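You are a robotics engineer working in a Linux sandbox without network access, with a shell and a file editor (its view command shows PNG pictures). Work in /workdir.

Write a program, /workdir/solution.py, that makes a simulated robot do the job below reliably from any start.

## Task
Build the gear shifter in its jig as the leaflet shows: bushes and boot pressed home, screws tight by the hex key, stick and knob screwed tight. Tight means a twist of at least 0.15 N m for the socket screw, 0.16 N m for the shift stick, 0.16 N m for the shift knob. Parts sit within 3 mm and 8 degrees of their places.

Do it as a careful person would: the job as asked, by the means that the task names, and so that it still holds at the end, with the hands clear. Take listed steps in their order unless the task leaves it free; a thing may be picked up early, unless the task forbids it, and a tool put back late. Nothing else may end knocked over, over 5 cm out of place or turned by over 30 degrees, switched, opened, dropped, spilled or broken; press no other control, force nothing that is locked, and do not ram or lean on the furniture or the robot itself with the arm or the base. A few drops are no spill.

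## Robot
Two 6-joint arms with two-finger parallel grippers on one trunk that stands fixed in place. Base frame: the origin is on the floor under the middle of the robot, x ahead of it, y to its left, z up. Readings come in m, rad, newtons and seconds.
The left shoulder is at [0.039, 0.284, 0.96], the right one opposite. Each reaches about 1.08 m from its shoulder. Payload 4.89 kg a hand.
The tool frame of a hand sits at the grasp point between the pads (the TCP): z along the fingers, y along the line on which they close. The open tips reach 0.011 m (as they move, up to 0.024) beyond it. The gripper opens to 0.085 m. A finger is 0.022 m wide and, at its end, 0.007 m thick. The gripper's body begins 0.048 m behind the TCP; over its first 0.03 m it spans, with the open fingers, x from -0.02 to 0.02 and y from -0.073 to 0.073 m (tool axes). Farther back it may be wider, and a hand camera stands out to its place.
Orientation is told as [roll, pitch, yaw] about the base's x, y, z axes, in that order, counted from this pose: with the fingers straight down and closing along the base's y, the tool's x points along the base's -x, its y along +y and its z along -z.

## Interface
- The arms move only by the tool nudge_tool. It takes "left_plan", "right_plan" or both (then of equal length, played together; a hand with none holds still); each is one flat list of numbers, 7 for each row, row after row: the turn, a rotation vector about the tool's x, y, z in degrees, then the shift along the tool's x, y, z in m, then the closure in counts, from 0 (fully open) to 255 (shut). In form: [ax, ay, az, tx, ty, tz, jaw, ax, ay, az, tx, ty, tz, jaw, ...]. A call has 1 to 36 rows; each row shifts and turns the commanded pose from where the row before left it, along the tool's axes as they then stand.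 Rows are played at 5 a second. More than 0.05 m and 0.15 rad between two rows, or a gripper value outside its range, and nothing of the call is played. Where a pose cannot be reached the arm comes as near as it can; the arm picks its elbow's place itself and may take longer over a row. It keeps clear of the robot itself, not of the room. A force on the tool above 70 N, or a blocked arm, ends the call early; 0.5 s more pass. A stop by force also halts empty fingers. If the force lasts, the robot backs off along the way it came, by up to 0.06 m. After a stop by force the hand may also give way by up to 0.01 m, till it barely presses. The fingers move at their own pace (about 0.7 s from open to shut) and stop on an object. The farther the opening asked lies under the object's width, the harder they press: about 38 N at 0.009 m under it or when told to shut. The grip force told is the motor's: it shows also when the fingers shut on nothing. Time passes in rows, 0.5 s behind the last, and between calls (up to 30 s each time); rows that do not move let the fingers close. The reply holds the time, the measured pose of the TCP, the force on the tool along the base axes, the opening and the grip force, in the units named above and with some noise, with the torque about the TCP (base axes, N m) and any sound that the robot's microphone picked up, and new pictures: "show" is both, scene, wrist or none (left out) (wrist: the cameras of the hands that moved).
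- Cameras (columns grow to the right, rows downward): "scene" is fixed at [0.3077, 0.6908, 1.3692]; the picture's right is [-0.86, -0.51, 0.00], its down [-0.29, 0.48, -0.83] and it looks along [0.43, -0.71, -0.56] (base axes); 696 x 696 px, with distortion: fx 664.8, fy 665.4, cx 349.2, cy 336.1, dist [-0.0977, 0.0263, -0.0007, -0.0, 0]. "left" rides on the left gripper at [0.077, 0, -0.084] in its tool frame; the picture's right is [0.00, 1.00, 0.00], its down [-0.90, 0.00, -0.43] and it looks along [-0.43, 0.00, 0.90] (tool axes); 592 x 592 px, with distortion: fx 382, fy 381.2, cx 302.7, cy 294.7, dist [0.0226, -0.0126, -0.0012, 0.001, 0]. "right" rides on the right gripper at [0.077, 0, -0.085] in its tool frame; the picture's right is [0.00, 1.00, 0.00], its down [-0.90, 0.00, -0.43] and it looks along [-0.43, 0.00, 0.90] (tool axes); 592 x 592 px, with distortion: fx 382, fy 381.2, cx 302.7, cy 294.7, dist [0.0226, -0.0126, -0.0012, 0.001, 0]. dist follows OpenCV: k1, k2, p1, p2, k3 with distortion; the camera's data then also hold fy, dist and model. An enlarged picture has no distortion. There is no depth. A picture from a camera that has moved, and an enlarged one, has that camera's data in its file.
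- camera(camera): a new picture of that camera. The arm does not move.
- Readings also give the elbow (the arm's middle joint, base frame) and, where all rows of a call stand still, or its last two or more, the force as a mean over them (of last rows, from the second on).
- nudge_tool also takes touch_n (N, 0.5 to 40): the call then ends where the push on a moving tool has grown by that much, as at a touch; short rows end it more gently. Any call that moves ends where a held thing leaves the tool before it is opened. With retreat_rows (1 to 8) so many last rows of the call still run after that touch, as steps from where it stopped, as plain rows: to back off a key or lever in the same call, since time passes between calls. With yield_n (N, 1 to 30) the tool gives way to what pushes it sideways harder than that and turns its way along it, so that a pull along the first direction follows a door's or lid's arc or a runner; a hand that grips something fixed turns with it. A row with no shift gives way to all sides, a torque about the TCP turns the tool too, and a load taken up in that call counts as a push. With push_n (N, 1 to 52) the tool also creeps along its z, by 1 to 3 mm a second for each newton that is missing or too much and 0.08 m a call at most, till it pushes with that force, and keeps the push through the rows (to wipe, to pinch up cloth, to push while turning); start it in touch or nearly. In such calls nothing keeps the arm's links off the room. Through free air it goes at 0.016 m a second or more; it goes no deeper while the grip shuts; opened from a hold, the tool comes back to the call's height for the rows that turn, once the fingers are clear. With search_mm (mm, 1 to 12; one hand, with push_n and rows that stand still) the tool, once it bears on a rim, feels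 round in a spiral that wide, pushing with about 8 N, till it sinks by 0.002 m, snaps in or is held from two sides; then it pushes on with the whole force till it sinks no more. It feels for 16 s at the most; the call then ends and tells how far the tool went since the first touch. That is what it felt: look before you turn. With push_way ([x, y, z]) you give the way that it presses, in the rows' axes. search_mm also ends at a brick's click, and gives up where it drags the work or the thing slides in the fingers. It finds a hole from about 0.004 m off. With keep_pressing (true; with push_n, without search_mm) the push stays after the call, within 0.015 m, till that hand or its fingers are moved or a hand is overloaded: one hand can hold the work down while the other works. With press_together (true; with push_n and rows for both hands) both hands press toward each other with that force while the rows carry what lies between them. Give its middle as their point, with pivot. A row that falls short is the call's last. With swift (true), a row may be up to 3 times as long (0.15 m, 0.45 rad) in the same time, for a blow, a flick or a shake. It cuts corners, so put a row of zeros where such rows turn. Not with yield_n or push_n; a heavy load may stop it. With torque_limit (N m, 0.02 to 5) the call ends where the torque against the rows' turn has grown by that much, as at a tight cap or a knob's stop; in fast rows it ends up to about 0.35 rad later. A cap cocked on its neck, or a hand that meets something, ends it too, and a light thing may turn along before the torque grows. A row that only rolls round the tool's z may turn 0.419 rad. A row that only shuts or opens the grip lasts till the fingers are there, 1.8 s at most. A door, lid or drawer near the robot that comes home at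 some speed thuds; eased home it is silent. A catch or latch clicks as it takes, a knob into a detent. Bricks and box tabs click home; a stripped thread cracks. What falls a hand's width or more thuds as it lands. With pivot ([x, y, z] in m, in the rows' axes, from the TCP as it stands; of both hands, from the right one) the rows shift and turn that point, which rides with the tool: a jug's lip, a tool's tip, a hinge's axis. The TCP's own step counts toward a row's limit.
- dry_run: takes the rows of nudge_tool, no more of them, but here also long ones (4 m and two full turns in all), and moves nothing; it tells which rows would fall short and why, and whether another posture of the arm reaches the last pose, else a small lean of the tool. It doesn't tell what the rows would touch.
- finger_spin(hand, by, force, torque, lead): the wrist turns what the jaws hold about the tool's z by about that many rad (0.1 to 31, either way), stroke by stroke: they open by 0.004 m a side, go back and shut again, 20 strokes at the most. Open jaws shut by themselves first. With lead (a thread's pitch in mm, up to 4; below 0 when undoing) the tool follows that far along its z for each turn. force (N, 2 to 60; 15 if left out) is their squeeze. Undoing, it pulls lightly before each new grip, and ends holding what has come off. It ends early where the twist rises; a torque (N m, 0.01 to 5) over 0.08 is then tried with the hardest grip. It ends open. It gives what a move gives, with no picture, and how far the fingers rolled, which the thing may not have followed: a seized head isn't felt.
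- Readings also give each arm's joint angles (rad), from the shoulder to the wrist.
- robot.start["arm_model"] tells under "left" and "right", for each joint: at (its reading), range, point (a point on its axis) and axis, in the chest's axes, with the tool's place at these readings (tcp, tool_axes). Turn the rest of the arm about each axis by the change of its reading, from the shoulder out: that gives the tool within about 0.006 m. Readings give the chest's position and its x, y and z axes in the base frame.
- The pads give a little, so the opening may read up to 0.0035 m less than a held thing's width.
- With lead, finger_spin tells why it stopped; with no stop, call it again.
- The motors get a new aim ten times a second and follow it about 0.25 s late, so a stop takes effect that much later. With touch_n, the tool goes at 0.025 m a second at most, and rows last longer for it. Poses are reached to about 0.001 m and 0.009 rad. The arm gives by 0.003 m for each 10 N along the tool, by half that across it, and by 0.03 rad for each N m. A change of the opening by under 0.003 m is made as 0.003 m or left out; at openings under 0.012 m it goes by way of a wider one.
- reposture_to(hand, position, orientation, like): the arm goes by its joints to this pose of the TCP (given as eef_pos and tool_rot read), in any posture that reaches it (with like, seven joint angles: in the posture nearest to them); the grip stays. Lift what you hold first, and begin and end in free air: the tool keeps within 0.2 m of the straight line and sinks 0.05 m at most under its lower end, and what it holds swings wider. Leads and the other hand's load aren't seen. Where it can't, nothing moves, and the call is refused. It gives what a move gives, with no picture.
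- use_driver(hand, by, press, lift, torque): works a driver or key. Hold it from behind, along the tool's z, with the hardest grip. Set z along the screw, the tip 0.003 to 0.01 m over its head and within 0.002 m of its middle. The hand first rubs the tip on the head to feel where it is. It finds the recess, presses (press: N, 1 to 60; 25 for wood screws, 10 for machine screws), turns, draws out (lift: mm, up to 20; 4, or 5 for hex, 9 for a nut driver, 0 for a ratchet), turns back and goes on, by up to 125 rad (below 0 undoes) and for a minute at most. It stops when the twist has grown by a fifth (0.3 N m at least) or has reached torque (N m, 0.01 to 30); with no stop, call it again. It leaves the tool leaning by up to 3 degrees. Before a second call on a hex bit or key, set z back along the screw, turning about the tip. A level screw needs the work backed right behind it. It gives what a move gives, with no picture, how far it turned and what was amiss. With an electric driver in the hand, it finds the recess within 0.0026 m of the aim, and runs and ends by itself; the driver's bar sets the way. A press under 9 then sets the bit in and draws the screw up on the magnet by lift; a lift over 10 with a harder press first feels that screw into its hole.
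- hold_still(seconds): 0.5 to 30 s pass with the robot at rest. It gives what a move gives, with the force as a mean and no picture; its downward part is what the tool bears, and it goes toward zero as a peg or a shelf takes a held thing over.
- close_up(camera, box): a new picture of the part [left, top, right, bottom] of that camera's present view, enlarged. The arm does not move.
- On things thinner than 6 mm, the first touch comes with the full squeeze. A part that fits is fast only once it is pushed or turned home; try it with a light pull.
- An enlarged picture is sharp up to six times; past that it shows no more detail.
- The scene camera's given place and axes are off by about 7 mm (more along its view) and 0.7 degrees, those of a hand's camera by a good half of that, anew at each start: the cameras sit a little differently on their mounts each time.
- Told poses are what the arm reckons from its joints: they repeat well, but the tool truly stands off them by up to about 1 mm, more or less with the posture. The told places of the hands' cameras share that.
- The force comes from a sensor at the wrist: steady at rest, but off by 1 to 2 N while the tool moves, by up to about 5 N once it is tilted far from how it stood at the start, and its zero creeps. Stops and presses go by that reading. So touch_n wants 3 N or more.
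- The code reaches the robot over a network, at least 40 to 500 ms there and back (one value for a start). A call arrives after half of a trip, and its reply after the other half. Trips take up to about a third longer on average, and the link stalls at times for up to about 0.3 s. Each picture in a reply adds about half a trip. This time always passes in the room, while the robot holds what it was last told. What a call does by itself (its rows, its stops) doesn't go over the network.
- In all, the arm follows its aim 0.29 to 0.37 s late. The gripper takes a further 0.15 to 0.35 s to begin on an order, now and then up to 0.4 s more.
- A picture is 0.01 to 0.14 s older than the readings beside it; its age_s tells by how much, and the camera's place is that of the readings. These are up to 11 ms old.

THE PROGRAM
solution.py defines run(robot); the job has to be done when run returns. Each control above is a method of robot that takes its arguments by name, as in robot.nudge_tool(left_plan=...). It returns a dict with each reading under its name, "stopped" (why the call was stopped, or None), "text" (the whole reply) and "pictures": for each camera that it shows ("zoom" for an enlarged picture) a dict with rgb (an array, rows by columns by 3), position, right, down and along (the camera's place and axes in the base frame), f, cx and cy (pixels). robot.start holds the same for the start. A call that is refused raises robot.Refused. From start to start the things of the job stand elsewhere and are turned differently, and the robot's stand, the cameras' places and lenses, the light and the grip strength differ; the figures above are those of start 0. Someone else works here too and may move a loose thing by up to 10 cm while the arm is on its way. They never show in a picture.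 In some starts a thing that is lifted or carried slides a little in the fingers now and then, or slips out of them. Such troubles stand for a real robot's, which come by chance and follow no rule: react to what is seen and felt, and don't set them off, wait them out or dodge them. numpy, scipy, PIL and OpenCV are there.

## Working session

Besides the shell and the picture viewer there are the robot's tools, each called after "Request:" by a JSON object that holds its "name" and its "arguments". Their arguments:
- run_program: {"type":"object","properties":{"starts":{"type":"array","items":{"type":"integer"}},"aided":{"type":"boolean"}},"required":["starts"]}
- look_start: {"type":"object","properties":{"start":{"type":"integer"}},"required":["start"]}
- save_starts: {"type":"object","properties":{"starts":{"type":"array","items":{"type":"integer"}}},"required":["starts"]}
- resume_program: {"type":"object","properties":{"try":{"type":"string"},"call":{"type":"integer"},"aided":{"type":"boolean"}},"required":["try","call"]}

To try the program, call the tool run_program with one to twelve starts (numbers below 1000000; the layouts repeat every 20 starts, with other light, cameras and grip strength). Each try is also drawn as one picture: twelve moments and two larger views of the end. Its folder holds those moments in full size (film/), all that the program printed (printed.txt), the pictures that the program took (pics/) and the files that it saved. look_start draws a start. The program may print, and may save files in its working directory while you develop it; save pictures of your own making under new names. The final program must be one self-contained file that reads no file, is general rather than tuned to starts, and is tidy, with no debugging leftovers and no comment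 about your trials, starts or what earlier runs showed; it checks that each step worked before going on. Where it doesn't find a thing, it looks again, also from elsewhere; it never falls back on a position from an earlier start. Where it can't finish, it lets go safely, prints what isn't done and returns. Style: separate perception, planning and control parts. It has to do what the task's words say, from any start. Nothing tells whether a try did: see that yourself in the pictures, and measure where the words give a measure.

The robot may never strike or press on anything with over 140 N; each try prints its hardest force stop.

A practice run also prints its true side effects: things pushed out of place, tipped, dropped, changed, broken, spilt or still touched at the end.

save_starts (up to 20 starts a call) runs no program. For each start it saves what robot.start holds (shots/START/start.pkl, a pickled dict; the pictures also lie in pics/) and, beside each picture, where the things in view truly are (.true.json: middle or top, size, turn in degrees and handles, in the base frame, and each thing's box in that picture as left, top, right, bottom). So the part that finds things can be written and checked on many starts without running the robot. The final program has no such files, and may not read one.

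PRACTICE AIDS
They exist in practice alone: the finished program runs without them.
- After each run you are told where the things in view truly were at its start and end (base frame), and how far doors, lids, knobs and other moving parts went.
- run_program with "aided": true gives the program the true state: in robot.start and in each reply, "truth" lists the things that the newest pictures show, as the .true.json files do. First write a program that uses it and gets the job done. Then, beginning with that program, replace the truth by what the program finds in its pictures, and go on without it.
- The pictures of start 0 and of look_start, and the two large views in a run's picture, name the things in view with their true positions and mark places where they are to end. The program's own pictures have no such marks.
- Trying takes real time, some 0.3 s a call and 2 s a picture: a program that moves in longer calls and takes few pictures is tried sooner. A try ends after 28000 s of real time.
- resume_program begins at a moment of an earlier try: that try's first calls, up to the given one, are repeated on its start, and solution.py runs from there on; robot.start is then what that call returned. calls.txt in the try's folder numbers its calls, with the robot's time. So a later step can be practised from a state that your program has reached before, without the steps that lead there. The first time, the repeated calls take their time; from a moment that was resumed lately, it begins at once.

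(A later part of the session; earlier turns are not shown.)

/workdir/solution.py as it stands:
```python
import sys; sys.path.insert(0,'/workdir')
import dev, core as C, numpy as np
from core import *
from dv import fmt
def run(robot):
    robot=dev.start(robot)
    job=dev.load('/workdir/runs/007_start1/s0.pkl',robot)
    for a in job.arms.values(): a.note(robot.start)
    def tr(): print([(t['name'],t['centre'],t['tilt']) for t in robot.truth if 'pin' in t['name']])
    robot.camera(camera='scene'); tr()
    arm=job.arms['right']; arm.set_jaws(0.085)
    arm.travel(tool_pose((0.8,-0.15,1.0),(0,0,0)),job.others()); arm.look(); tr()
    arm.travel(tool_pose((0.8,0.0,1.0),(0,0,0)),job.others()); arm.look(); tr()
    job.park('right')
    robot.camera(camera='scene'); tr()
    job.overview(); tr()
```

```bash
cd /workdir && cat src/30_perception.py
```

```text
# ======================================================================================
# Perception
# ======================================================================================


SHAPE_ERROR = 0.12 * MM
WORK_AREA = ((0.55, -0.62), (1.2, 0.62))

# A paint against the bench's grey: log(red / green), log(blue / green), log(green); then how far each may be off.
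PAINTS = {
    "white": ((0, 0, 0.42), (0.15, 0.15, 0.2)), "black": ((0, 0, -1.5), (0.25, 0.25, 0.45)),
    "metal": ((0, 0, 0), (0.15, 0.15, 0.7)), "red": ((1.1, -0.08, -1), (0.35, 0.3, 0.6)),
    "blue": ((-0.65, 0.75, -0.5), (0.35, 0.2, 0.5)), "steel blue": ((-0.5, 0.33, -0.55), (0.22, 0.16, 0.5)),
    "yellow": ((0.07, -1.6, 0.3), (0.15, 0.5, 0.4)), "brass": ((0.14, -0.8, -0.05), (0.13, 0.25, 0.5)),
    "wood": ((0.43, -0.68, -0.25), (0.14, 0.25, 0.5)), "orange": ((0.72, -1.3, -0.1), (0.2, 0.5, 0.5)),
}


class View:
    """A picture without distortion, and the pose of its camera."""

    def __init__(self, picture, correction=np.eye(4), hand=None, opening=FULL_OPENING):
        left, _, right = np.linalg.svd(np.column_stack([picture[key] for key in ("right", "down", "along")]))
        self.told = make_pose(picture["position"], left @ right)
        self.correction, self.hand, self.opening = correction, hand, opening
        self.f, self.centre = float(picture["f"]), np.array([picture["cx"], picture["cy"]], float)
        self.rgb = np.ascontiguousarray(picture["rgb"], np.uint8)
        if picture.get("dist") is not None:
            lens = np.array([[self.f, 0, self.centre[0]], [0, self.f, self.centre[1]], [0, 0, 1]])
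            real = lens.copy()
            real[1, 1] = picture.get("fy", self.f)
            maps = cv2.initUndistortRectifyMap(real, np.array(picture["dist"], float), None, lens,
                                               self.rgb.shape[1::-1], cv2.CV_32FC1)
            self.rgb = cv2.remap(self.rgb, *maps, cv2.INTER_CUBIC, borderMode=cv2.BORDER_REPLICATE)
        self.size = np.array(self.rgb.shape[1::-1])
        self.fields = {}

    @property
    def camera(self):
        return self.told @ self.correction

    @property
    def tool(self):
        return self.told @ inverse(CAMERA_MOUNT)

    def project(self, points, camera=None):
        local = apply(inverse(self.camera if camera is None else camera), points)
        return self.centre + self.f * local[..., :2] / np.maximum(local[..., 2:], 1e-3)

    def rays(self, pixels):
        flat = (np.asarray(pixels, float) - self.centre) / self.f
        return np.concatenate([flat, np.ones_like(flat[..., :1])], -1) @ self.camera[:3, :3].T

    def on_plane(self, pixels, z):
        rays, eye = self.rays(pixels), self.camera[:3, 3]
        return eye + rays * (z - eye[2]) / np.minimum(rays[..., 2:], -1e-3)

    def pixel_size(self, point):
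        return apply(inverse(self.camera), point)[..., 2] / self.f

    def shows(self, pixels, border=3):
        return ((pixels >= border) & (pixels < self.size - border)).all(-1)

    def tones(self):
        """The picture with its dark parts opened up, scaled so that its grain is about 1."""
        tones = cv2.GaussianBlur(np.sqrt(self.rgb.astype(np.float32) + 8), (0, 0), 0.8)
        grain = np.median(np.linalg.norm(tones[::3, 1::3] - tones[::3, :-1:3], axis=2))
        return tones / np.float32(np.clip(grain, 0.03, 0.2))

    def edge_field(self, shrink):
        """Where there are edges and which way they run, as complex numbers of doubled angle."""
        if shrink not in self.fields:
            tones = cv2.resize(self.tones, None, fx=1 / shrink, fy=1 / shrink, interpolation=cv2.INTER_AREA)
            slope = (cv2.Sobel(tones, -1, 1, 0) + 1j * cv2.Sobel(tones, -1, 0, 1)) / 8
            field = (slope * slope).sum(2)
            field /= np.abs(field) + 9 * shrink
            self.fields[shrink] = (cv2.GaussianBlur(field.real, (0, 0), 0.7)
                                   + 1j * cv2.GaussianBlur(field.imag, (0, 0), 0.7)).astype(np.complex64)
        return self.fields[shrink]

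    def cover(self, pose, solids, mask=None):
        """A mask of the pixels that these solids cover."""
        mask = np.zeros(self.rgb.shape[:2], np.uint8) if mask is None else mask
        for solid in solids:
            pixels = np.clip(self.project(apply(pose, solid.corners)), -4000, 4000)
            cv2.fillConvexPoly(mask, cv2.convexHull(pixels.round().astype(np.int32)), 1)
        return mask

    def fingers(self):
        return gripper_solids(round(self.opening / MM)) if self.hand else []

    def on_bench(self):
        """A mask of the pixels that show the work area and not the fingers."""
        spots = self.on_plane(np.stack(np.meshgrid(*map(np.arange, self.size)), -1), BENCH_HEIGHT)[..., :2]
        fingers = widened(self.cover(self.tool, self.fingers()), 9)
        return ((spots > WORK_AREA[0]) & (spots < WORK_AREA[1])).all(2) & (fingers == 0)

    def hues(self):
        """The picture in the terms of PAINTS. The bench is the commonest of its nearly grey tones."""
        tones = np.log(cv2.GaussianBlur(self.rgb.astype(np.float32), (0, 0), 0.7) + 4)
        hues = np.dstack([tones[..., 0] - tones[..., 1], tones[..., 2] - tones[..., 1], tones[..., 1]])
        greys = hues[self.on_bench & (np.abs(hues[..., :2]) < (0.3, 0.45)).all(2) & (self.rgb[..., 1] > 70)]
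        return hues - np.median(greys if len(greys) else hues.reshape(-1, 3), axis=0)

    def painted(self, paint):
        """For each pixel, how much it looks like this paint, from 0 to 1."""
        hue, leeway = np.float32(PAINTS[paint])
        return np.exp(-0.25 * (((self.hues - hue) / leeway) ** 4).sum(2))


def widened(mask, pixels):
    return cv2.dilate(mask, cv2.getStructuringElement(cv2.MORPH_ELLIPSE, (2 * pixels + 1,) * 2))


def visible_edges(view, things, others=()):
    """The points and directions of the edges of these things that the view should show."""
    eye, points, tangents, probes = view.camera[:3, 3], [], [], []
    for thing in things:
        rows = thing.shape.outline(apply(inverse(thing.pose), eye))
        points.append(apply(thing.pose, rows[:, :3]))
        tangents.append(rows[:, 3:6] @ thing.pose[:3, :3].T)
        probes.append(points[-1] + rows[:, 6:] * thing.pose[:3, 2])
    points, tangents, probes = np.vstack(points), np.vstack(tangents), np.vstack(probes)
    seen = np.flatnonzero(view.shows(view.project(points)))
    screens = [(thing.pose, thing.shape.solids, -0.3 * MM) for thing in things]
    screens += [(thing.pose, thing.shape.solids, -0.3 * MM) for thing in others if thing not in things]
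    for pose, solids, growth in screens + [(view.tool, view.fingers(), 1.0 * MM)]:
        local, local_eye = apply(inverse(pose), probes[seen]), apply(inverse(pose), eye)
        hidden = np.zeros(len(seen), bool)
        for solid in solids:
            hidden |= solid.hides(local, local_eye, growth)
        seen = seen[~hidden]
    return points[seen], tangents[seen]


def edge_normals(view, points, tangents):
    pixels = view.project(points)
    return pixels, unit(view.project(points + 0.1 * MM * tangents) - pixels)[:, ::-1] * (-1, 1)


def match_outline(view, thing, reach, others=(), grain=0.0):
    """Slides a thing's outline over the picture. Returns the best score and its shift in pixels."""
    points, tangents = visible_edges(view, thing.family(), others)
    if len(points) < 20:
        return 0.0, np.zeros(2)
    every = len(points) // 300 + 1
    pixels, normals = edge_normals(view, points[::every], tangents[::every])
    size = view.pixel_size(thing.middle)
    shrink = int(np.clip(max(grain, reach / 30) / size, 1, 6))
    field, span = view.edge_field(shrink), int(np.clip(reach / size / shrink, 1, 60))
    field = np.pad(field, span + 1)
    total = np.zeros((2 * span + 1, 2 * span + 1), np.complex64)
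    weights = ((normals[:, 0] - 1j * normals[:, 1]) ** 2).astype(np.complex64)
    for (u, v), weight in zip(((pixels + 0.5) / shrink + 0.5).round().astype(int), weights):
        total += weight * field[v:v + 2 * span + 1, u:u + 2 * span + 1]
    v, u = np.unravel_index(total.real.argmax(), total.shape)
    return total.real[v, u] / (len(pixels) + 15), (np.array([u, v]) - span) * shrink


def search(view, thing, poses, reach, others=(), grain=0.0, level=True):
    """Tries a thing near each of the poses and leaves it at the best. Returns the score.

    With level it slides on its own height, else across the line of sight.
    """
    best_score, best_pose = -1.0, thing.pose
    for pose in poses:
        thing.pose = pose
        score, shift = match_outline(view, thing, reach, others, grain)
        if score > best_score:
            middle = thing.middle
            if level:
                way = view.on_plane(view.project(middle) + shift, middle[2]) - middle
            else:
                way = view.camera[:3, :2] @ shift * view.pixel_size(middle)
            best_score, best_pose = score, shifted(pose, way)
    thing.pose = best_pose
    return best_score


def edges_beside(view, pixels, normals, spread):
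    """The picture's edges across each model point: their offsets in pixels, and their strengths from 0 to 1."""
    steps = np.linspace(-3.5 * spread, 3.5 * spread, int(14 * max(spread, 2)) + 1)

    def tones(offset):
        where = (pixels[:, None] + normals[:, None] * (steps[:, None] + offset)).astype(np.float32)
        return cv2.remap(view.tones, where[..., 0], where[..., 1], cv2.INTER_CUBIC, borderMode=cv2.BORDER_REPLICATE)

    slope = np.linalg.norm(tones(0.5) - tones(-0.5), axis=2)
    before, here, after = slope[:, :-2], slope[:, 1:-1], slope[:, 2:]
    strengths = np.where((here >= before) & (here > after), np.tanh(here / 5) ** 2, 0)
    offsets = steps[1:-1] + (steps[1] - steps[0]) * (after - before) / np.maximum(4 * here - 2 * (after + before), 1e-6)
    best = np.argsort(-strengths, axis=1)[:, :8]
    return np.take_along_axis(offsets, best, 1), np.take_along_axis(strengths, best, 1)


def refine(views, thing, slack, others=(), axes=np.eye(3), spreads=(4, 2.5, 1.5, 1), expected=None):
    """Draws a thing onto the edges in the views. Returns the share of its edges that were found.

    slack tells how far it may be from the expected pose: three shifts in mm and three turns in
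    degrees, along the given axes. spreads tell how far, in pixels, each round looks for edges.
    """
    origin = thing.pose if expected is None else expected
    pivot = apply(origin, thing.shape.middle)
    scale = np.repeat([MM, DEG], 3) * slack

    def placed(x):
        return shifted(turned_about(origin, pivot, axes @ (x * scale)[3:]), axes @ (x * scale)[:3])

    x = np.append(axes.T @ (thing.middle - pivot), axes.T @ turn_vector(thing.pose[:3, :3] @ origin[:3, :3].T)) / scale
    support = 0.0
    for spread in spreads:
        findings, nudges = [], [placed(x + 0.01 * step) @ inverse(thing.pose) for step in np.eye(6)]
        for view in views:
            points, tangents = visible_edges(view, thing.family(), others)
            if len(points) >= 8:
                pixels, normals = edge_normals(view, points, tangents)
                slopes = [((view.project(apply(nudge, points)) - pixels) * normals).sum(1) / 0.01 for nudge in nudges]
                doubt = np.maximum(SHAPE_ERROR / view.pixel_size(points), 0.7) ** 2 * max(1.0, len(points) / 80)
                findings.append((*edges_beside(view, pixels, normals, spread), np.transpose(slopes), doubt))
        if not findings:
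            return 0.0
        offsets, strengths, slopes, doubt = map(np.concatenate, zip(*findings))
        change = np.zeros(6)
        for _ in range(12):
            pulls = strengths * np.exp(-0.5 * ((offsets - (slopes @ change)[:, None]) / spread) ** 2)
            shares = pulls / (pulls.sum(1, keepdims=True) + 0.25) / doubt[:, None]
            change = np.linalg.solve(slopes.T @ (slopes * shares.sum(1, keepdims=True)) + np.eye(6),
                                     slopes.T @ (shares * offsets).sum(1) - x)
        x += change
        thing.pose, support = placed(x), pulls.max(1).sum() / (len(pulls) + 10)
    return support


def spun(thing, pose, angles, axis=UP):
    """The pose turned about the thing's middle by each of the angles."""
    return [turned_about(pose, apply(pose, thing.shape.middle), axis * angle) for angle in angles]


def home_in(view, thing, reach, yaw_reach, others=()):
    """Searches a thing that rests somewhere near its pose, from coarse to fine. Returns the score."""
    finest = max(view.pixel_size(thing.middle), 0.3 * MM)
    grain, score = max(finest, reach / 20, thing.shape.spread * yaw_reach / 16), 0.0
    radius = np.linalg.norm(apply(thing.pose, thing.shape.corners)[:, :2] - thing.middle[:2], axis=1).max()
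    turns = thing.shape.period or tilt_of(thing.pose) > 20 * DEG and tilt_of(thing.pose) < 160 * DEG
    while True:
        step = 2 * grain / radius
        count = int(np.ceil(yaw_reach / step)) if turns else 0
        score = search(view, thing, spun(thing, thing.pose, np.arange(-count, count + 1) * step), reach, others, grain)
        if grain <= finest:
            return score
        grain, reach, yaw_reach = max(grain / 2.5, finest), 3 * grain, min(step * 0.75, yaw_reach)


def calibrated(views, jig, others):
    """The correction of a camera's pose under which all its views of the jig agree. Leaves the jig there."""
    level = upright((*jig.pose[:2, 3], BENCH_HEIGHT + JIG_HEIGHT), yaw_of(jig.pose))
    seen = []
    for view in views:
        jig.pose = level
        home_in(view, jig, 20 * MM, 4 * DEG, others)
        support = refine([view], jig, (5, 5, 5, 1, 1, 1), others, spreads=(10, 6, 4, 2.5, 1.5, 1))
        if support > 0.3:
            seen.append((view, inverse(view.camera) @ jig.pose))
    if len(seen) < 3:
        raise Trouble("the jig can't be made out")
    marks = box_corners((-40, 40), (-30, 30), (-20, 0)) * MM

    def poses(x):
        return make_pose(x[:3] * MM, turn(x[3:6] * DEG)), level @ make_pose(x[6:9] * MM, turn(x[9:] * DEG))

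    def misses(x):
        correction, pose = poses(x)
        gaps = [apply(view.told @ correction @ local, marks) - apply(pose, marks) for view, local in seen]
        return np.append(np.ravel(gaps) / (0.5 * MM), x / (3, 3, 5, 0.6, 0.6, 0.6, 50, 50, 0.8, 0.1, 0.1, 10))

    correction, jig.pose = poses(least_squares(misses, np.zeros(12), loss="soft_l1").x)
    return correction


def fit_in_hand(view, thing, tool, others):
    """Finds how a thing sits in the fingers, where it may have slid or swung. Returns the share of its edges found."""
    expected, axes = thing.pose, tool[:3, :3]
    twist = 3 if thing.kind == "lever" else 0.5
    support = refine([view], thing, (0.4, 0.25, 0.4, 0.5, 1.0, twist), others, axes, spreads=(3, 2, 1.5, 1))
    return support


def new_thing(kind, pose):
    return stocked_holder(pose) if kind == "holder" else Thing(kind, pose)


def seeds(view, kind, known):
    """Pixels where the paint of this kind gathers and no known thing explains it, with their strengths."""
    shape = SHAPES[kind]
    free = np.zeros(view.rgb.shape[:2], np.uint8)
    for thing in known:
        view.cover(thing.pose, thing.shape.solids, free)
    free = view.on_bench & (widened(free, 3) == 0)
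    signal = view.painted(shape.paint) * free
    if shape.paint == "metal":
        signal *= np.abs(view.edge_field(1))
    width = np.sort(np.ptp(shape.corners, axis=0))[1] / view.pixel_size(view.on_plane(view.centre, BENCH_HEIGHT))
    shrink = max(1, int(width / 12))
    signal = cv2.resize(signal, None, fx=1 / shrink, fy=1 / shrink, interpolation=cv2.INTER_AREA)
    sigma = max(width / shrink / 2.5, 3)
    signal = cv2.GaussianBlur(signal, (0, 0), sigma) - cv2.GaussianBlur(signal, (0, 0), 2.5 * sigma)
    rows, columns = np.nonzero((signal > 0.03) & (signal == widened(signal, int(2 * sigma))))
    return [(signal[v, u], (np.array([u, v]) + 0.5) * shrink) for v, u in zip(rows, columns)]


def paint_share(view, thing):
    """How much of what the view shows of a thing has the thing's paint."""
    mask = (view.cover(thing.pose, thing.shape.solids) > 0) & view.on_bench
    return view.painted(thing.shape.paint)[mask].mean() if mask.any() else 0.0


def detect(views, kind, known, rests=(np.eye(4),), tries=4):
    """The likeliest places of a thing of this kind that rests in one of these ways, as (score, thing)."""
    shape, found = SHAPES[kind], []
    floor = BENCH_HEIGHT - shape.corners[:, 2].min()
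    spots = [(strength, view, pixel) for view in views for strength, pixel in seeds(view, kind, known)]
    for _, view, pixel in sorted(spots, key=lambda spot: -spot[0])[:tries]:
        for rest in rests:
            lying = 20 * DEG < tilt_of(rest) < 160 * DEG
            rest = shifted(rest, floor * UP)
            middle = apply(rest, shape.middle)
            thing = new_thing(kind, shifted(rest, view.on_plane(pixel, middle[2]) - middle))
            size = np.ptp(shape.corners, axis=0).max()
            score = home_in(view, thing, 0.35 * size + 5 * MM, np.pi if lying else shape.period / 2)
            found.append((score * min(1.0, paint_share(view, thing) / 0.3), thing))
        if max(score for score, _ in found) > 0.68:
            break
    return sorted(found, key=lambda find: -find[0])


def detect_leaflet(views):
    """The leaflet, from the near border of the largest stretch of white paper; None if there is none."""
    borders = []
    for view in views:
        paper = ((view.hues[..., 2] > 0.14) & (np.abs(view.hues[..., :2]) < 0.2).all(2) & view.on_bench).astype(np.uint8)
        paper = cv2.morphologyEx(paper, cv2.MORPH_CLOSE, np.ones((5, 5), np.uint8))
        sharp = np.abs(view.edge_field(2)) > 0.4
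        for contour in cv2.findContours(paper, cv2.RETR_EXTERNAL, cv2.CHAIN_APPROX_NONE)[0]:
            pixels = contour[:, 0]
            spots = view.on_plane(pixels, BENCH_HEIGHT)
            if cv2.contourArea(contour) > 2500 and spots[:, 0].max() > WORK_AREA[1][0] - 0.02:
                nearer = view.project(spots - (8 * MM, 0, 0)).round().astype(int).clip(0, view.size - 1)
                faces_us = view.on_bench[nearer[:, 1], nearer[:, 0]] & (paper[nearer[:, 1], nearer[:, 0]] == 0)
                halves = np.minimum(pixels // 2, view.size // 2 - 1)
                borders.append(spots[faces_us & sharp[halves[:, 1], halves[:, 0]]])
    if not borders:
        return None
    spots, best = np.vstack(borders), (0, None, None)
    for yaw in np.arange(-40, 40, 0.5) * DEG:
        local = apply(inverse(upright((0, 0, 0), yaw)), spots)
        counts, bounds = np.histogram(local[:, 0], np.arange(0.3, 1.4, 4 * MM))
        counts = np.convolve(counts, (1, 1, 1), "same")
        if counts.max() > best[0]:
            best = counts.max(), yaw, local[np.abs(local[:, 0] - bounds[counts.argmax()] - 2 * MM) < 7 * MM]
    if best[0] < 100:
        return None
    _, yaw, foot = best
    middle = np.median(foot[:, 0]), np.percentile(foot[:, 1], (0.5, 99.5)).mean(), BENCH_HEIGHT
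    return Thing("leaflet", upright(apply(upright((0, 0, 0), yaw), middle), yaw))
```

```bash
cd /workdir && cat src/40_planning.py src/50_control.py
```

```text
# ======================================================================================
# Planning
# ======================================================================================

SHOULDERS = {"left": np.array([0.06, 0.42, 0.96]), "right": np.array([0.06, -0.42, 0.96])}
LONGEST_STRETCH = 0.803
WRIST_TURN_LIMIT = 2.92
MARGINS = np.array([1.0, 2.5, 4.5, 7.0, 10.0]) * MM
TIGHTNESS_COSTS = np.array([np.inf, 4.0, 1.6, 0.6, 0.2, 0.0])
LOOK_RISE = 60 * MM


def posture(side, poses):
    """For tool poses: the stretch from shoulder to wrist, the last joint's angle, and the arm's heading."""
    along = poses[..., :3, 2]
    wrist = poses[..., :3, 3] - 0.242 * along - SHOULDERS[side]
    swing = np.arcsin(np.minimum(0.134 / np.hypot(wrist[..., 0], wrist[..., 1]), 1))
    heading = np.arctan2(wrist[..., 1], wrist[..., 0]) + (swing if side == "left" else -swing)
    across = np.stack([-np.sin(heading), np.cos(heading), 0 * heading], -1)
    outward = unit(np.cross(along, across))
    span = wrist - 0.1 * outward
    stretch = np.sqrt((span * span).sum(-1) - (span * across).sum(-1) ** 2)
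    return stretch, np.arctan2((outward * poses[..., :3, 1]).sum(-1), -(outward * poses[..., :3, 0]).sum(-1)), heading


def posture_cost(side, poses, rise=0.0):
    """How awkward tool poses are, also when raised by so much; infinite where the arm can't take them."""
    raised = poses.copy()
    raised[..., 2, 3] += rise
    stretch, wrist_turn, _ = posture(side, poses)
    stretch = np.maximum(stretch, posture(side, raised)[0])
    lean = np.arccos(np.clip(-poses[..., 2, 2], -1, 1))
    cost = (np.maximum(stretch - 0.76, 0) / 0.04) ** 2 + 0.12 * wrist_turn ** 2 + (lean / (35 * DEG)) ** 2
    possible = (stretch < LONGEST_STRETCH) & (np.abs(wrist_turn) < WRIST_TURN_LIMIT) & (lean < 68 * DEG)
    return np.where(possible, cost, np.inf)


class Relief:
    """The heights of the things on the bench round a place, as a grid."""

    def __init__(self, things, centre, half=0.3, cell=1.25 * MM):
        self.corner, self.cell = np.asarray(centre)[:2] - half, cell
        self.heights = np.full((int(2 * half / cell),) * 2, BENCH_HEIGHT, np.float32)
        self.grown = {}
        for thing in things:
            for solid in thing.shape.solids:
                self.add(thing.pose, solid)

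    def add(self, pose, solid):
        cells = (apply(pose, solid.corners)[:, :2] - self.corner) / self.cell
        low = np.clip(np.floor(cells.min(0)), 0, len(self.heights)).astype(int)
        high = np.clip(np.ceil(cells.max(0)) + 1, 0, len(self.heights)).astype(int)
        x, y = np.meshgrid(*(self.corner[i] + self.cell * np.arange(low[i], high[i]) for i in (0, 1)), indexing="ij")
        top, bottom = np.full(x.shape, np.inf), np.full(x.shape, -np.inf)
        for plane in solid.planes @ inverse(pose) if x.size else ():
            level = -(plane[0] * x + plane[1] * y + plane[3]) / (plane[2] if abs(plane[2]) > 1e-6 else 1e-6)
            if plane[2] > -1e-6:
                top = np.minimum(top, level)
            else:
                bottom = np.maximum(bottom, level)
        window = self.heights[low[0]:high[0], low[1]:high[1]]
        window[:] = np.maximum(window, np.where(top >= bottom, top, 0))

    def gaps(self, points, margin):
        """How far points are above whatever lies within the margin of them."""
        if margin not in self.grown:
            self.grown[margin] = widened(self.heights, max(1, round(margin / self.cell)))
        cells = np.clip(((points[..., :2] - self.corner) / self.cell + 0.5).astype(int), 0, len(self.heights) - 1)
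        return points[..., 2] - self.grown[margin][cells[..., 0], cells[..., 1]]

    def tightness(self, poses, skin):
        """A cost for how little room the hand has in each of these poses; infinite where it would touch."""
        points = skin @ poses[:, :3, :3].transpose(0, 2, 1) + poses[:, None, :3, 3]
        near_tips, kept = skin[:, 2] > -20 * MM, np.zeros(len(poses), int)
        for level, margin in enumerate(MARGINS):
            free = kept == level
            kept[free] += (self.gaps(points[free], margin) > np.where(near_tips, 0.6 * MM, margin)).all(1)
        return TIGHTNESS_COSTS[kept]


class Grip(NamedTuple):
    """How a kind of thing is held, in mm along its axis."""
    width: float
    band: tuple      # the stretch of its side that the pads may hold
    lowest: tuple    # choices for how far down the fingertips come, the best first


GRIPS = {
    "pin": Grip(8, (2, 44), (31.5, 27, 20)), "bush": Grip(26, (11, 20), (12.5, 9)),
    "cup": Grip(36, (0, 15), (6.2,)), "lever": Grip(14, (44, 88), (58, 70, 46)),
    "cap": Grip(36, (0, 14), (2, 4.5, 7)), "ring": Grip(34, (0, 5.5), (1,)),
    "collar": Grip(56, (0, 30), (12, 17, 22)), "plate": Grip(56, (0, 7.5), (1.2,)),
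    "screw": Grip(13, (45, 52.5), (42, 44.5)), "boot": Grip(42, (0, 9), (1.5,)),
    "stick": Grip(18, (29, 72), (40, 52)), "knob": Grip(48, (16, 28), (8,)),
    "key": Grip(18, (125, 139), (116,)),
}


def approach_skin(width, gap):
    """The room that the gripper needs from open to shut on a thing of this width."""
    shut = gripper_skin(round(width) - 2)
    return np.vstack([gripper_skin(min(round(width + 2 * gap), 85)), shut[shut[:, 2] > 0]])


@functools.lru_cache(maxsize=None)
def grasps(kind, any_way):
    """Ways to hold a thing across its y axis, as (cost, the tool's pose in the thing's axes)."""
    grip, found = GRIPS[kind], []
    tip = fingertip(grip.width * MM) / MM
    pad = np.array([(x, 0, tip - back) for x in np.arange(-11, 11.5) for back in np.arange(38)])
    for pitch in np.arange(-132, 133, 6) if any_way else np.arange(-60, 61, 6):
        axes = tool_pose((0, 0, 0), (0, pitch * DEG, 0))[:3, :3]
        spots = pad @ axes.T
        for rank, lowest in enumerate(grip.lowest):
            z = lowest - spots[:, 2].min()
            held = spots[(spots[:, 2] + z > grip.band[0]) & (spots[:, 2] + z < grip.band[1])]
            if len(held) < 20:
                continue
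            tipward = np.sign(axes[0, 2])
            offsets = {held[:, 0].mean()}
            if any_way and abs(pitch) > 20:
                offsets |= {tipward * ((spots[:, 0] * tipward).max() - beyond) for beyond in (3, 5.5, 9)}
            for x in offsets:
                touching = np.count_nonzero(np.abs(held[:, 0] - x) < 3) / 6
                if touching > 2:
                    found.append((0.25 * rank + 4 / touching, make_pose(np.array([-x, 0, z]) * MM, axes)))
    return found


def likenesses(kind, pose):
    """The poses in which a thing looks as it does in this one, turned about its own axis."""
    angles = np.arange(0, 2 * np.pi, 10 * DEG) + np.arctan2(pose[2, 1], pose[2, 0]) * (tilt_of(pose) > 10 * DEG)
    if SHAPES[kind].period and kind != "lever":
        angles = (0, np.pi)
    return np.array([pose @ upright((0, 0, 0), angle) for angle in angles])


def best_of(side, poses, skin, relief, rise):
    """The index and cost of the best among tool poses."""
    costs = posture_cost(side, poses, rise)
    possible = np.isfinite(costs)
    costs[possible] += relief.tightness(poses[possible], skin)
    return costs.argmin(), costs.min()


class Transfer(NamedTuple):
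    """A way to move a thing: the hand, its poses at the pick and at the place, and the fingers' gap in mm."""
    cost: float
    side: str
    pick: np.ndarray
    place: np.ndarray
    gap: float


def plan_transfer(thing, goals, rise, others, sides=("left", "right"), goal_cost=None):
    """The best way to bring a thing to one of the goal poses in one grasp, or None.

    rise is how far above the goal it has to come in. goal_cost adds a cost for tool poses at the goal.
    """
    starts = likenesses(thing.kind, thing.pose)
    at_start, at_goal = Relief(others, thing.middle), Relief(others, goals[0][:3, 3])
    keyed, best = thing.kind == "lever", None
    for side in sides:
        for gap, narrow in ((6, 0.0), (3.5, 0.8)):
            skin = approach_skin(GRIPS[thing.kind].width, gap)
            for cost, grasp in grasps(thing.kind, tilt_of(thing.pose) > 25 * DEG):
                picks = starts @ grasp
                places = goals[None] @ (inverse(thing.pose) @ picks)[:, None] if keyed else (goals @ grasp)[None]
                pick_costs = posture_cost(side, picks, LOOK_RISE) + np.where(np.abs(picks[:, 2, 1]) < 0.25, 0, np.inf)
                place_costs = posture_cost(side, places, rise)
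                if cost + narrow + (pick_costs + place_costs.min(1)).min() >= (best.cost if best else np.inf):
                    continue
                for costs, poses, relief in ((pick_costs, picks, at_start), (place_costs, places, at_goal)):
                    possible = np.isfinite(costs)
                    costs[possible] += relief.tightness(poses[possible], skin)
                if goal_cost:
                    place_costs += goal_cost(side, places)
                totals = cost + narrow + pick_costs + place_costs.min(1)
                i = totals.argmin()
                if totals[i] < (best.cost if best else np.inf):
                    row = i if keyed else 0
                    best = Transfer(totals[i], side, picks[i], places[row, place_costs[row].argmin()], gap)
    return best


def between(side, start, end, shares):
    """Poses on the way between two, turned so that the last joint stays within its range."""
    angles = []
    for pose in (start, end):
        roll, pitch, yaw = tool_angles(pose)
        _, wrist_turn, heading = posture(side, pose)
        guess = heading - wrist_turn
        angles.append(np.array([roll, pitch, guess + wrap(yaw - guess)]))
    return [tool_pose(start[:3, 3] + share * (end[:3, 3] - start[:3, 3]), angles[0] + share * (angles[1] - angles[0]))
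            for share in shares]


def leg(side, start, end, step, turn_step):
    """The rows' poses for a move that starts and ends gently."""
    half = between(side, start, end, (0.5,))[0]
    angle = sum(np.linalg.norm(turn_vector(pose[:3, :3].T @ half[:3, :3])) for pose in (start, end))
    count = max(np.linalg.norm(end[:3, 3] - start[:3, 3]) / step, angle / turn_step)
    if count < 0.02:
        return []
    paces = np.ones(int(np.ceil(count)) + 1)
    paces[[0, -1]] = 0.5
    return between(side, start, end, np.cumsum(paces) / paces.sum())


def within_reach(side, pose):
    """The pose, drawn in towards the shoulder as far as the arm needs it."""
    for _ in range(4):
        stretch, _, heading = posture(side, pose)
        excess = max(stretch - LONGEST_STRETCH - 4 * MM, 0)
        pose = shifted(pose, -excess * np.array([np.cos(heading), np.sin(heading), 0]))
    return pose


def plan_route(side, start, end, skin, others, step=0.04):
    """Poses that lead straight up, across above everything, and straight down to the end."""
    relief = Relief(others, (0.8, 0), 0.75, 4 * MM)
    for margin in (16 * MM, 8 * MM, 4 * MM):
        for extra in np.arange(0, 0.3, 0.015):
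            height = max(start[2, 3], end[2, 3]) + extra
            up, over = (shifted(pose, (height - pose[2, 3]) * UP) for pose in (start, end))
            probes = np.array([within_reach(side, pose) for a, b in ((start, up), (up, over), (over, end))
                               for pose in leg(side, a, b, 0.012, 0.06)] + [end])
            astray = [min(np.abs(pose - shifted(base, (pose[2, 3] - base[2, 3]) * UP))[:3].max()
                          for base in (start, end)) > 1.5 * MM for pose in probes]
            points = skin @ probes[astray, :3, :3].transpose(0, 2, 1) + probes[astray, None, :3, 3]
            if (relief.gaps(points, margin) > margin).all():
                return [within_reach(side, pose) for a, b in ((start, up), (up, over), (over, end))
                        for pose in leg(side, a, b, step, 0.13)]
    raise Trouble("no free way for the arm")


def viewpoints(side, point, distance, others, count):
    """Tool poses, as unlike each other as may be, from which the hand's camera sees a point."""
    sight = CAMERA_MOUNT[:3, 3] + distance * np.array([-np.sin(16 * DEG), 0, np.cos(16 * DEG)])
    heading = posture(side, tool_pose(point, (0, 0, 0)))[2]
    poses = np.array([tool_pose((0, 0, 0), (0, pitch * DEG, heading + yaw * DEG))
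                      for pitch in range(-36, 37, 12) for yaw in range(-150, 151, 25)])
    poses[:, :3, 3] = point - poses[:, :3, :3] @ sight
    relief, skin = Relief(others, point, 0.5, 4 * MM), gripper_skin(85)
    costs = posture_cost(side, poses)
    free = (relief.gaps(skin @ poses[:, :3, :3].transpose(0, 2, 1) + poses[:, None, :3, 3], 20 * MM) > 20 * MM).all(1)
    poses, costs = poses[free & np.isfinite(costs)], costs[free & np.isfinite(costs)]
    chosen = [costs.argmin()] if len(poses) else []
    while 0 < len(chosen) < min(count, len(poses)):
        sights = poses[:, :3, :3] @ CAMERA_MOUNT[:3, 2]
        unlike = np.min([np.linalg.norm(sights - sights[i], axis=1)
                         + 0.3 * np.linalg.norm(poses[:, :3, 1] - poses[i, :3, 1], axis=1) for i in chosen], axis=0)
        chosen.append((unlike - 0.05 * costs).argmax())
    return sorted(poses[chosen], key=lambda pose: posture(side, pose)[1])


def centred(kind, hold):
    """A thing's pose in the tool frame once the pads have drawn it to their middle and squared it."""
    axis = unit(hold[:3, 2] * (1, 0, 1))
    if SHAPES[kind].period and kind != "lever":
        side = np.array([0, np.sign(hold[1, 1]), 0])
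    else:
        side = unit(np.cross(axis, hold[:3, 0]))
    grip = np.array([0, 0, np.mean(GRIPS[kind].band) * MM])
    axes = np.column_stack([np.cross(side, axis), side, axis])
    return make_pose(apply(hold, grip) * (1, 0, 1) - axes @ grip, axes)


# ======================================================================================
# Control
# ======================================================================================

JAW_OPENINGS = np.array([0, 8.3, 18.4, 35.2, 52.5, 68.5, 85.1]) * MM
JAW_COUNTS = (255, 230, 200, 150, 100, 50, 0)
GIVE_PER_NEWTON = 0.3 * MM
PARKING = {"left": (0.42, 0.46, 1.08), "right": (0.42, -0.46, 1.08)}


class Arm:
    """One arm with its gripper and camera. Poses are in the frame in which its camera's place is told."""

    def __init__(self, robot, side):
        self.robot, self.side = robot, side
        self.shift, self.twist, self.correction = np.zeros(3), np.eye(3), np.eye(4)
        self.jaw, self.load, self.hold = 0, None, None
        self.note(robot.start)
        self.lens = {key: robot.start["pictures"][side][key] for key in ("f", "cx", "cy")}
        self.picture_size = len(robot.start["pictures"][side]["rgb"])
        self.view_of(robot.start["pictures"][side])

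    def note(self, reply):
        self.told = tool_pose(reply[self.side + "_eef_pos"], reply[self.side + "_tool_rot"])
        self.force = np.array(reply[self.side + "_contact_force"], float)
        self.torque = np.array(reply[self.side + "_wrist_torque"], float)
        self.opening, self.stopped = float(reply[self.side + "_opening"]), reply.get("stopped")
        self.carry_load()

    def carry_load(self):
        if self.load is not None:
            self.load.pose = self.pose @ self.hold

    @property
    def pose(self):
        return make_pose(self.told[:3, 3] + self.shift, self.twist @ self.told[:3, :3])

    def view_of(self, picture):
        view = View(picture, self.correction, self.side, self.opening)
        self.shift, self.twist = view.tool[:3, 3] - self.told[:3, 3], view.tool[:3, :3] @ self.told[:3, :3].T
        self.carry_load()
        return view

    def look(self):
        reply = self.robot.camera(camera=self.side)
        return self.view_of(reply["pictures"][self.side])

    def close_up(self, points):
        """An enlarged picture that takes in these points."""
        local = apply(inverse(self.pose @ CAMERA_MOUNT @ self.correction), points)
        pixels = self.lens["f"] * local[:, :2] / local[:, 2:] + (self.lens["cx"], self.lens["cy"])
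        low, high = (np.clip(bound, 0, self.picture_size) for bound in (pixels.min(0), pixels.max(0)))
        size = int(np.clip((high - low).max(), 100, self.picture_size))
        left, top = np.clip((low + high - size) / 2, 0, self.picture_size - size).astype(int).tolist()
        reply = self.robot.close_up(camera=self.side, box=[left, top, left + size, top + size])
        return self.view_of(reply["pictures"]["zoom"])

    def play(self, poses, rest=0, **options):
        """Moves through the poses, then stands for so many rows. Tells whether nothing stopped it."""
        rows, last = [], self.pose
        for pose in poses:
            step, last = inverse(last) @ pose, pose
            rows.append([*(turn_vector(step[:3, :3]) / DEG), *step[:3, 3], self.jaw])
        rows += [[0] * 6 + [self.jaw]] * max(rest, not rows)
        for first in range(0, len(rows), 36):
            plan = np.ravel(rows[first:first + 36]).astype(float).tolist()
            self.note(self.robot.nudge_tool(**{self.side + "_plan": plan}, **options))
            if self.stopped:
                return False
        return True

    def slide(self, pose, step=0.02, rest=0, **options):
        return self.play(leg(self.side, self.pose, pose, step, 0.1), rest, **options)

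    def skin(self):
        """Points all over the hand and what it holds."""
        skin = gripper_skin(round(max(self.opening, np.interp(self.jaw, JAW_COUNTS[::-1], JAW_OPENINGS[::-1])) / MM))
        return skin if self.load is None else np.vstack([skin, apply(self.hold, self.load.shape.corners)])

    def travel(self, pose, others, rest=1):
        """Goes to a pose over the other things."""
        step = 0.04 if self.load is None else 0.03
        return self.play(plan_route(self.side, self.pose, pose, self.skin(), others, step), rest)

    def settle(self, pose, tolerance=0.3 * MM):
        """Works the tool onto a pose against the joints' friction."""
        for _ in range(4):
            miss = inverse(self.pose) @ pose
            if np.linalg.norm(miss[:3, 3]) < tolerance and np.linalg.norm(turn_vector(miss[:3, :3])) < 0.5 * DEG:
                break
            self.slide(pose)

    def set_jaws(self, opening):
        """The opening that the next moves will ask for."""
        self.jaw = int(round(np.interp(opening, JAW_OPENINGS, JAW_COUNTS)))

    def move_jaws(self, opening):
        self.set_jaws(opening)
        self.play([], rest=2)
```

```bash
cd /workdir && cat src/60_job.py; echo ------; cat dev.py; echo ------; cat runs/007_start1/solution.py; echo -----; cat dv.py; cat build.sh; ls src runs
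```

```text
# ======================================================================================
# The job
# ======================================================================================

SURVEY_PLACES = {"left": ((0.76, 0.10), (0.76, 0.36)), "right": ((0.76, -0.38), (0.76, -0.12))}
ON_BENCH = (3, 3, 0.3, 0.05, 0.05, 4)
IN_HOLDER = (1, 1, 0.3, 0.5, 0.5, 3)


def box_round(thing, margin):
    corners = apply(thing.pose, thing.shape.corners)
    return box_corners(*zip(corners.min(0) - (margin, margin, 0), corners.max(0) + (margin, margin, 0)))


class Workplace:
    """The arms, and what is known of the things on the bench."""

    def __init__(self, robot):
        self.robot, self.things = robot, []
        self.arms = {side: Arm(robot, side) for side in SHOULDERS}
        self.jig = self.holder = None

    def others(self, *without):
        return [thing for top in self.things for thing in top.family() if thing not in without]

    def park(self, side):
        arm = self.arms[side]
        place = tool_pose(PARKING[side], (0, 0, 0))
        if np.linalg.norm(arm.pose[:3, 3] - place[:3, 3]) > 0.02:
            arm.travel(place, self.others(arm.load), rest=0)

    def use(self, side):
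        """The arm of that side, with the other one out of the way."""
        self.park("left" if side == "right" else "right")
        return self.arms[side]

    def overview(self, shift=(0, 0)):
        """Pictures of the whole bench from above."""
        views = []
        for stop in range(2):
            for side in sorted(self.arms, key=lambda side: -abs(SURVEY_PLACES[side][stop][1])):
                arm = self.arms[side]
                arm.set_jaws(FULL_OPENING)
                place = tool_pose((*np.add(SURVEY_PLACES[side][stop], shift), 1.12), (0, 2 * DEG, 0))
                arm.travel(within_reach(side, place), self.others(arm.load))
                views.append(arm.look())
        return views

    def survey(self):
        views = self.overview()
        leaflet = detect_leaflet(views)
        self.things += [leaflet] if leaflet else []
        self.jig = detect(views, "jig", self.others())[0][1]
        self.things.append(self.jig)
        self.holder = detect(views, "holder", self.others())[0][1]
        self.things.append(self.holder)
        for side in self.arms:
            self.calibrate(side)
        for view in views:
            view.correction = self.arms[view.hand].correction
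        self.things.remove(self.holder)
        for kind in ("holder",) + LOOSE_KINDS:
            finds = detect(views, kind, self.others())
            if kind == "lever":
                finds += detect(views, kind, self.others(), SHAPES[kind].toppled_poses)
            score, thing = max(finds, key=lambda find: find[0])
            print(kind, round(score, 2), thing.middle.round(3))
            self.things.append(thing)
        self.holder = next(t for t in self.things if t.kind == "holder")

    def calibrate(self, side):
        """Finds how the hand's camera sits on its mount, from pictures of the jig from several sides."""
        arm, views = self.use(side), []
        for pose in viewpoints(side, self.jig.pose[:3, 3], 0.21, self.others(), 5):
            arm.travel(pose, self.others(), rest=2)
            views.append(arm.close_up(apply(self.jig.pose, box_corners((-85, 85), (-45, 45), (-22, 0)) * MM)))
        arm.correction = calibrated(views, self.jig, self.others())

    def sight(self, arm, thing):
        """Takes a close look at a thing from where the hand is. Returns the share of its edges found."""
        view = arm.close_up(box_round(thing, 30 * MM if thing.carrier else 15 * MM))
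        if thing.carrier:
            home_in(view, thing.carrier, 8 * MM, 1.5 * DEG, self.others())
            refine([view], thing.carrier, (3, 3, 0.3, 0.05, 0.05, 1), self.others())
            home_in(view, thing, 2 * MM, 5 * DEG, self.others())
            return refine([view], thing, IN_HOLDER, self.others())
        home_in(view, thing, 12 * MM, 6 * DEG, self.others())
        return refine([view], thing, ON_BENCH, self.others())

    def take(self, thing, goals, rise):
        plan = plan_transfer(thing, goals, rise, self.others(thing))
        arm = self.use(plan.side)
        arm.set_jaws(FULL_OPENING)
        arm.travel(shifted(plan.pick, LOOK_RISE * UP), self.others(), rest=2)
        self.sight(arm, thing)
        plan = plan_transfer(thing, goals, rise, self.others(thing), (plan.side,))
        print("plan", thing.kind, plan.side, round(plan.cost, 2), plan.gap, np.degrees(tool_angles(plan.pick)), np.degrees(tool_angles(plan.place)))
        width = GRIPS[thing.kind].width * MM
        arm.set_jaws(width + 2 * plan.gap * MM)
        above = apply(thing.pose, thing.shape.corners)[:, 2].max() - plan.pick[2, 3] + 30 * MM
        arm.travel(shifted(plan.pick, above * UP), self.others(), rest=0)
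        arm.settle(shifted(plan.pick, above * UP))
        arm.slide(plan.pick, 5 * MM, touch_n=8)
        arm.settle(plan.pick, 0.5 * MM)
        arm.move_jaws(max(width - 12 * MM, 0))
        thing.ride_on(None)
        if thing not in self.things:
            self.things.append(thing)
        arm.load, arm.hold = thing, centred(thing.kind, inverse(arm.pose) @ thing.pose)
        arm.slide(shifted(arm.pose, 38 * MM * UP), 8 * MM)
        return arm, plan

    def hover(self, arm, goals, rise):
        thing = arm.load
        skin = approach_skin(GRIPS[thing.kind].width, 3.5)
        best, cost = best_of(arm.side, goals @ inverse(arm.hold), skin, Relief(self.others(thing), goals[0][:3, 3]), rise)
        seat = inverse(self.jig.pose) @ goals[best]
        arm.travel(shifted(goals[best] @ inverse(arm.hold), rise * UP), self.others(thing), rest=2)
        view = arm.close_up(np.vstack([box_round(thing, 5 * MM), apply(self.jig.pose, box_corners((-42, 42), (-28, 28), (0,)) * MM)]))
        fit_in_hand(view, thing, arm.pose, self.others())
        arm.hold = inverse(arm.pose) @ thing.pose
        refine([view], self.jig, (1, 1, 0.5, 0.1, 0.1, 0.3), self.others())
        return seat

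    def let_go(self, arm, seat):
        thing, arm.load = arm.load, None
        arm.move_jaws(GRIPS[thing.kind].width * MM + 8 * MM)
        self.things.remove(thing)
        thing.pose = self.jig.pose @ seat
        thing.ride_on(self.jig)
        arm.slide(shifted(arm.pose, 30 * MM * UP), 10 * MM)


------
"""dev harness: logs calls and fits"""
import sys, time, pickle, os, traceback
import numpy as np, cv2
from PIL import Image
import core as C
from dv import draw, fmt
np.set_printoptions(precision=2,suppress=True,linewidth=200)
class Rec:
    def __init__(s,robot,n0=0): s.r=robot; s.start=robot.start; s.Refused=robot.Refused; s.n=n0; s.t=0; s.truth=None; s.last=None
    def __getattr__(s,name):
        def f(**kw):
            r=getattr(s.r,name)(**kw); s.n+=1; s.last=r
            s.t=r.get('time_s',s.t)
            if r.get('truth'): s.truth=r['truth']
            side='left' if ('left_plan' in kw or kw.get('hand')=='left') else 'right'
            if name in('camera','close_up'): print('  #%d %s %s'%(s.n,name,kw.get('camera')))
            else:
                plan=kw.get(side+'_plan'); o={k:v for k,v in kw.items() if not k.endswith('_plan')}
                d=''
                if plan is not None:
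                    p=np.reshape(plan,(-1,7)); d='%dr j%d'%(len(p),p[-1,6])
                txt=r.get('text','')
                extra=' | '.join(l for l in txt.split('\n') if not any(l.startswith(k) for k in('left_','right_','time_s','chest','left joints','right joints')) and l.strip())
                print('  #%d t%.1f %s %s %s -> %s %s F%s T%s o%.1f g%.0f %s'%(s.n,s.t,side[0].upper(),d or name,o or '',(np.array(r[side+'_eef_pos'])*1000).round(1),np.degrees(r[side+'_tool_rot']).round(1),np.round(r[side+'_contact_force'],1),np.round(r[side+'_wrist_torque'],2),r[side+'_opening']*1000,r[side+'_grip_force'],extra[:400]))
            return r
        return f
REC=[None]
def start(robot,overlays=True,n0=0):
    sys.stdout=open('log.txt','w',buffering=1)
    r=Rec(robot,n0); REC[0]=r
    orig=C.refine
    def refine(views,thing,*a,**k):
        before=thing.pose
        s=orig(views,thing,*a,**k)
        print('    fit %s %.2f %s moved %s'%(thing.kind,s,fmt(thing.pose),((C.apply(thing.pose,thing.shape.middle)-C.apply(before,thing.shape.middle))*1000).round(2)))
        if overlays:
            os.makedirs('ov',exist_ok=True)
            others=k.get('others',a[1] if len(a)>1 else ())
            v=views[-1]
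            if not hasattr(v,'img'): v.img=v.rgb.copy(); v.n=r.n; v.k=len(os.listdir('ov'))
            draw(v,[thing],others,img=v.img,col=(255,0,255) if thing.kind=='jig' else (0,255,0))
            Image.fromarray(v.img).save('ov/%04d_%03d.jpg'%(v.n,v.k),quality=92)
        return s
    C.refine=refine
    return r
def save(job,name):
    robot=job.robot
    job.robot=None
    for a in job.arms.values(): a.robot=None
    pickle.dump((job,robot.n),open(name+'.pkl','wb'))
    job.robot=robot
    for a in job.arms.values(): a.robot=robot
    print('== saved',name,'at call',robot.n,'cpu %.0f'%time.process_time())
def load(path,robot):
    job,n=pickle.load(open(path,'rb'))
    robot.n=n; job.robot=robot
    for a in job.arms.values(): a.robot=robot
    for t in job.others(): t.shape=C.SHAPES[t.kind]
    return job
------
import sys; sys.path.insert(0,'/workdir')
import dev, core as C, numpy as np
from core import *
from dv import fmt
STEPS=[('pin',(-32,0,-12),12),('pin',(32,0,-12),12),('bush',(-66,0,-33),11),('bush',(66,0,-33),11),('cup',(0,0,-5),5),('lever',(0,0,-20),30),('cap',(0,0,10),71),('ring',(0,0,25),56),('collar',(0,0,0),81),('plate',(0,0,31),50)]
def run(robot):
    robot=dev.start(robot)
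    job=C.Workplace(robot)
    job.survey()
    dev.save(job,'calib')
    for n,(kind,place,entry) in enumerate(STEPS):
        thing=next(t for t in job.others() if t.kind==kind and t.carrier is not job.jig)
        goal=job.jig.pose@upright(np.array(place)*MM)
        goals=np.array([goal@upright((0,0,0),a) for a in ((0,np.pi) if thing.shape.period else np.arange(0,360,10)*DEG)])
        rise=(entry+7)*MM
        arm,plan=job.take(thing,goals,rise)
        seat=job.hover(arm,goals,rise)
        tool=job.jig.pose@seat@inverse(arm.hold)
        arm.settle(shifted(tool,(rise-3*MM)*UP))
        rel=lambda: fmt(inverse(job.jig.pose@seat)@thing.pose)
        print('aligned',rel())
        arm.slide(shifted(tool,-4*MM*UP),3*MM,touch_n=8)
        print('down',kind,rel())
        arm.play([],rest=3)
        for k in range(3):
            arm.play([shifted(arm.pose,-1.5*MM*UP)],rest=3)
            print('push',kind,rel())
        arm.play([shifted(arm.pose,3*MM*UP)])
        job.let_go(arm,seat)
        v=arm.close_up(box_round(thing,25*MM))
        P=thing.pose
        refine([v],thing,(0.5,0.5,3,1,1,1),job.others(),spreads=(10,6,4,2.5,1.5,1))
        print('result',kind,fmt(inverse(job.jig.pose)@thing.pose))
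        dev.save(job,'s%d'%n)
-----
"""dev helpers for offline work"""
import json, pickle, glob, os, time
import numpy as np, cv2
from PIL import Image
import core as C
from core import *
def pic(path):
    path=path[:-4] if path.endswith('.png') else path
    d=json.load(open(path+'.json'))
    d={k:(np.array(v) if isinstance(v,list) else v) for k,v in d.items()}
    d['rgb']=np.array(Image.open(path+'.png').convert('RGB'))
    return d
def draw(view,things,others=(),k=1,col=(0,255,0),img=None):
    if img is None: img=cv2.resize(view.rgb,None,fx=k,fy=k,interpolation=cv2.INTER_CUBIC)
    fam=[t for x in things for t in x.family() if t.kind!='leaflet']
    if fam:
        p,_=visible_edges(view,fam,others)
        for u,v in (view.project(p)+0.5)*k-0.5:
            if 0<=u<img.shape[1]-1 and 0<=v<img.shape[0]-1: img[int(round(v)),int(round(u))]=col
    return img
def sheet(imgs,cols,out='view/a.png'):
    h=max(i.shape[0] for i in imgs); w=max(i.shape[1] for i in imgs)
    rows=(len(imgs)+cols-1)//cols
    S=np.zeros((rows*h,cols*w,3),np.uint8)
    for n,i in enumerate(imgs): S[n//cols*h:n//cols*h+i.shape[0],n%cols*w:n%cols*w+i.shape[1]]=i
    Image.fromarray(S).save(out)
def fmt(pose):
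    r=Rotation.from_matrix(pose[:3,:3]).as_euler('xyz',degrees=True)
    return '(%.1f %.1f %.1f | %.1f %.1f %.1f)'%(*(pose[:3,3]*1000),*r)
NAMES={'ball lever':'lever','blue pivot cap':'cap','brass thrust ring':'ring','dowel pin':'pin','dust boot':'boot','red collar':'collar','retainer plate':'plate','shift stick':'stick','socket screw':'screw','white pivot cup':'cup','yellow mount bush':'bush','shift knob':'knob'}
def truth(s):
    seen={}
    for c in ('scene','left','right'):
        for t in json.load(open(f'shots/{s}/pics/000_{c}.true.json'))['things']:
            seen[(t['name'],tuple(t['centre']))]=t
    out={}
    for t in seen.values(): out.setdefault(NAMES.get(t['name'],t['name']),[]).append(t)
    return out
#!/bin/sh
cd /workdir; cat src/*.py > core.py; python3 -m py_compile core.py
runs:
002_start2
003_start2
004_start2
005_start13
005_start15
005_start2
006_start0
006_start1
006_start2
006_start3
006_start4
006_start5
006_start6
006_start7
006_start8
006_start9
007_start1
007_start5
008_start1

src:
10_geometry.py
20_shapes.py
30_perception.py
40_planning.py
50_control.py
60_job.py
```

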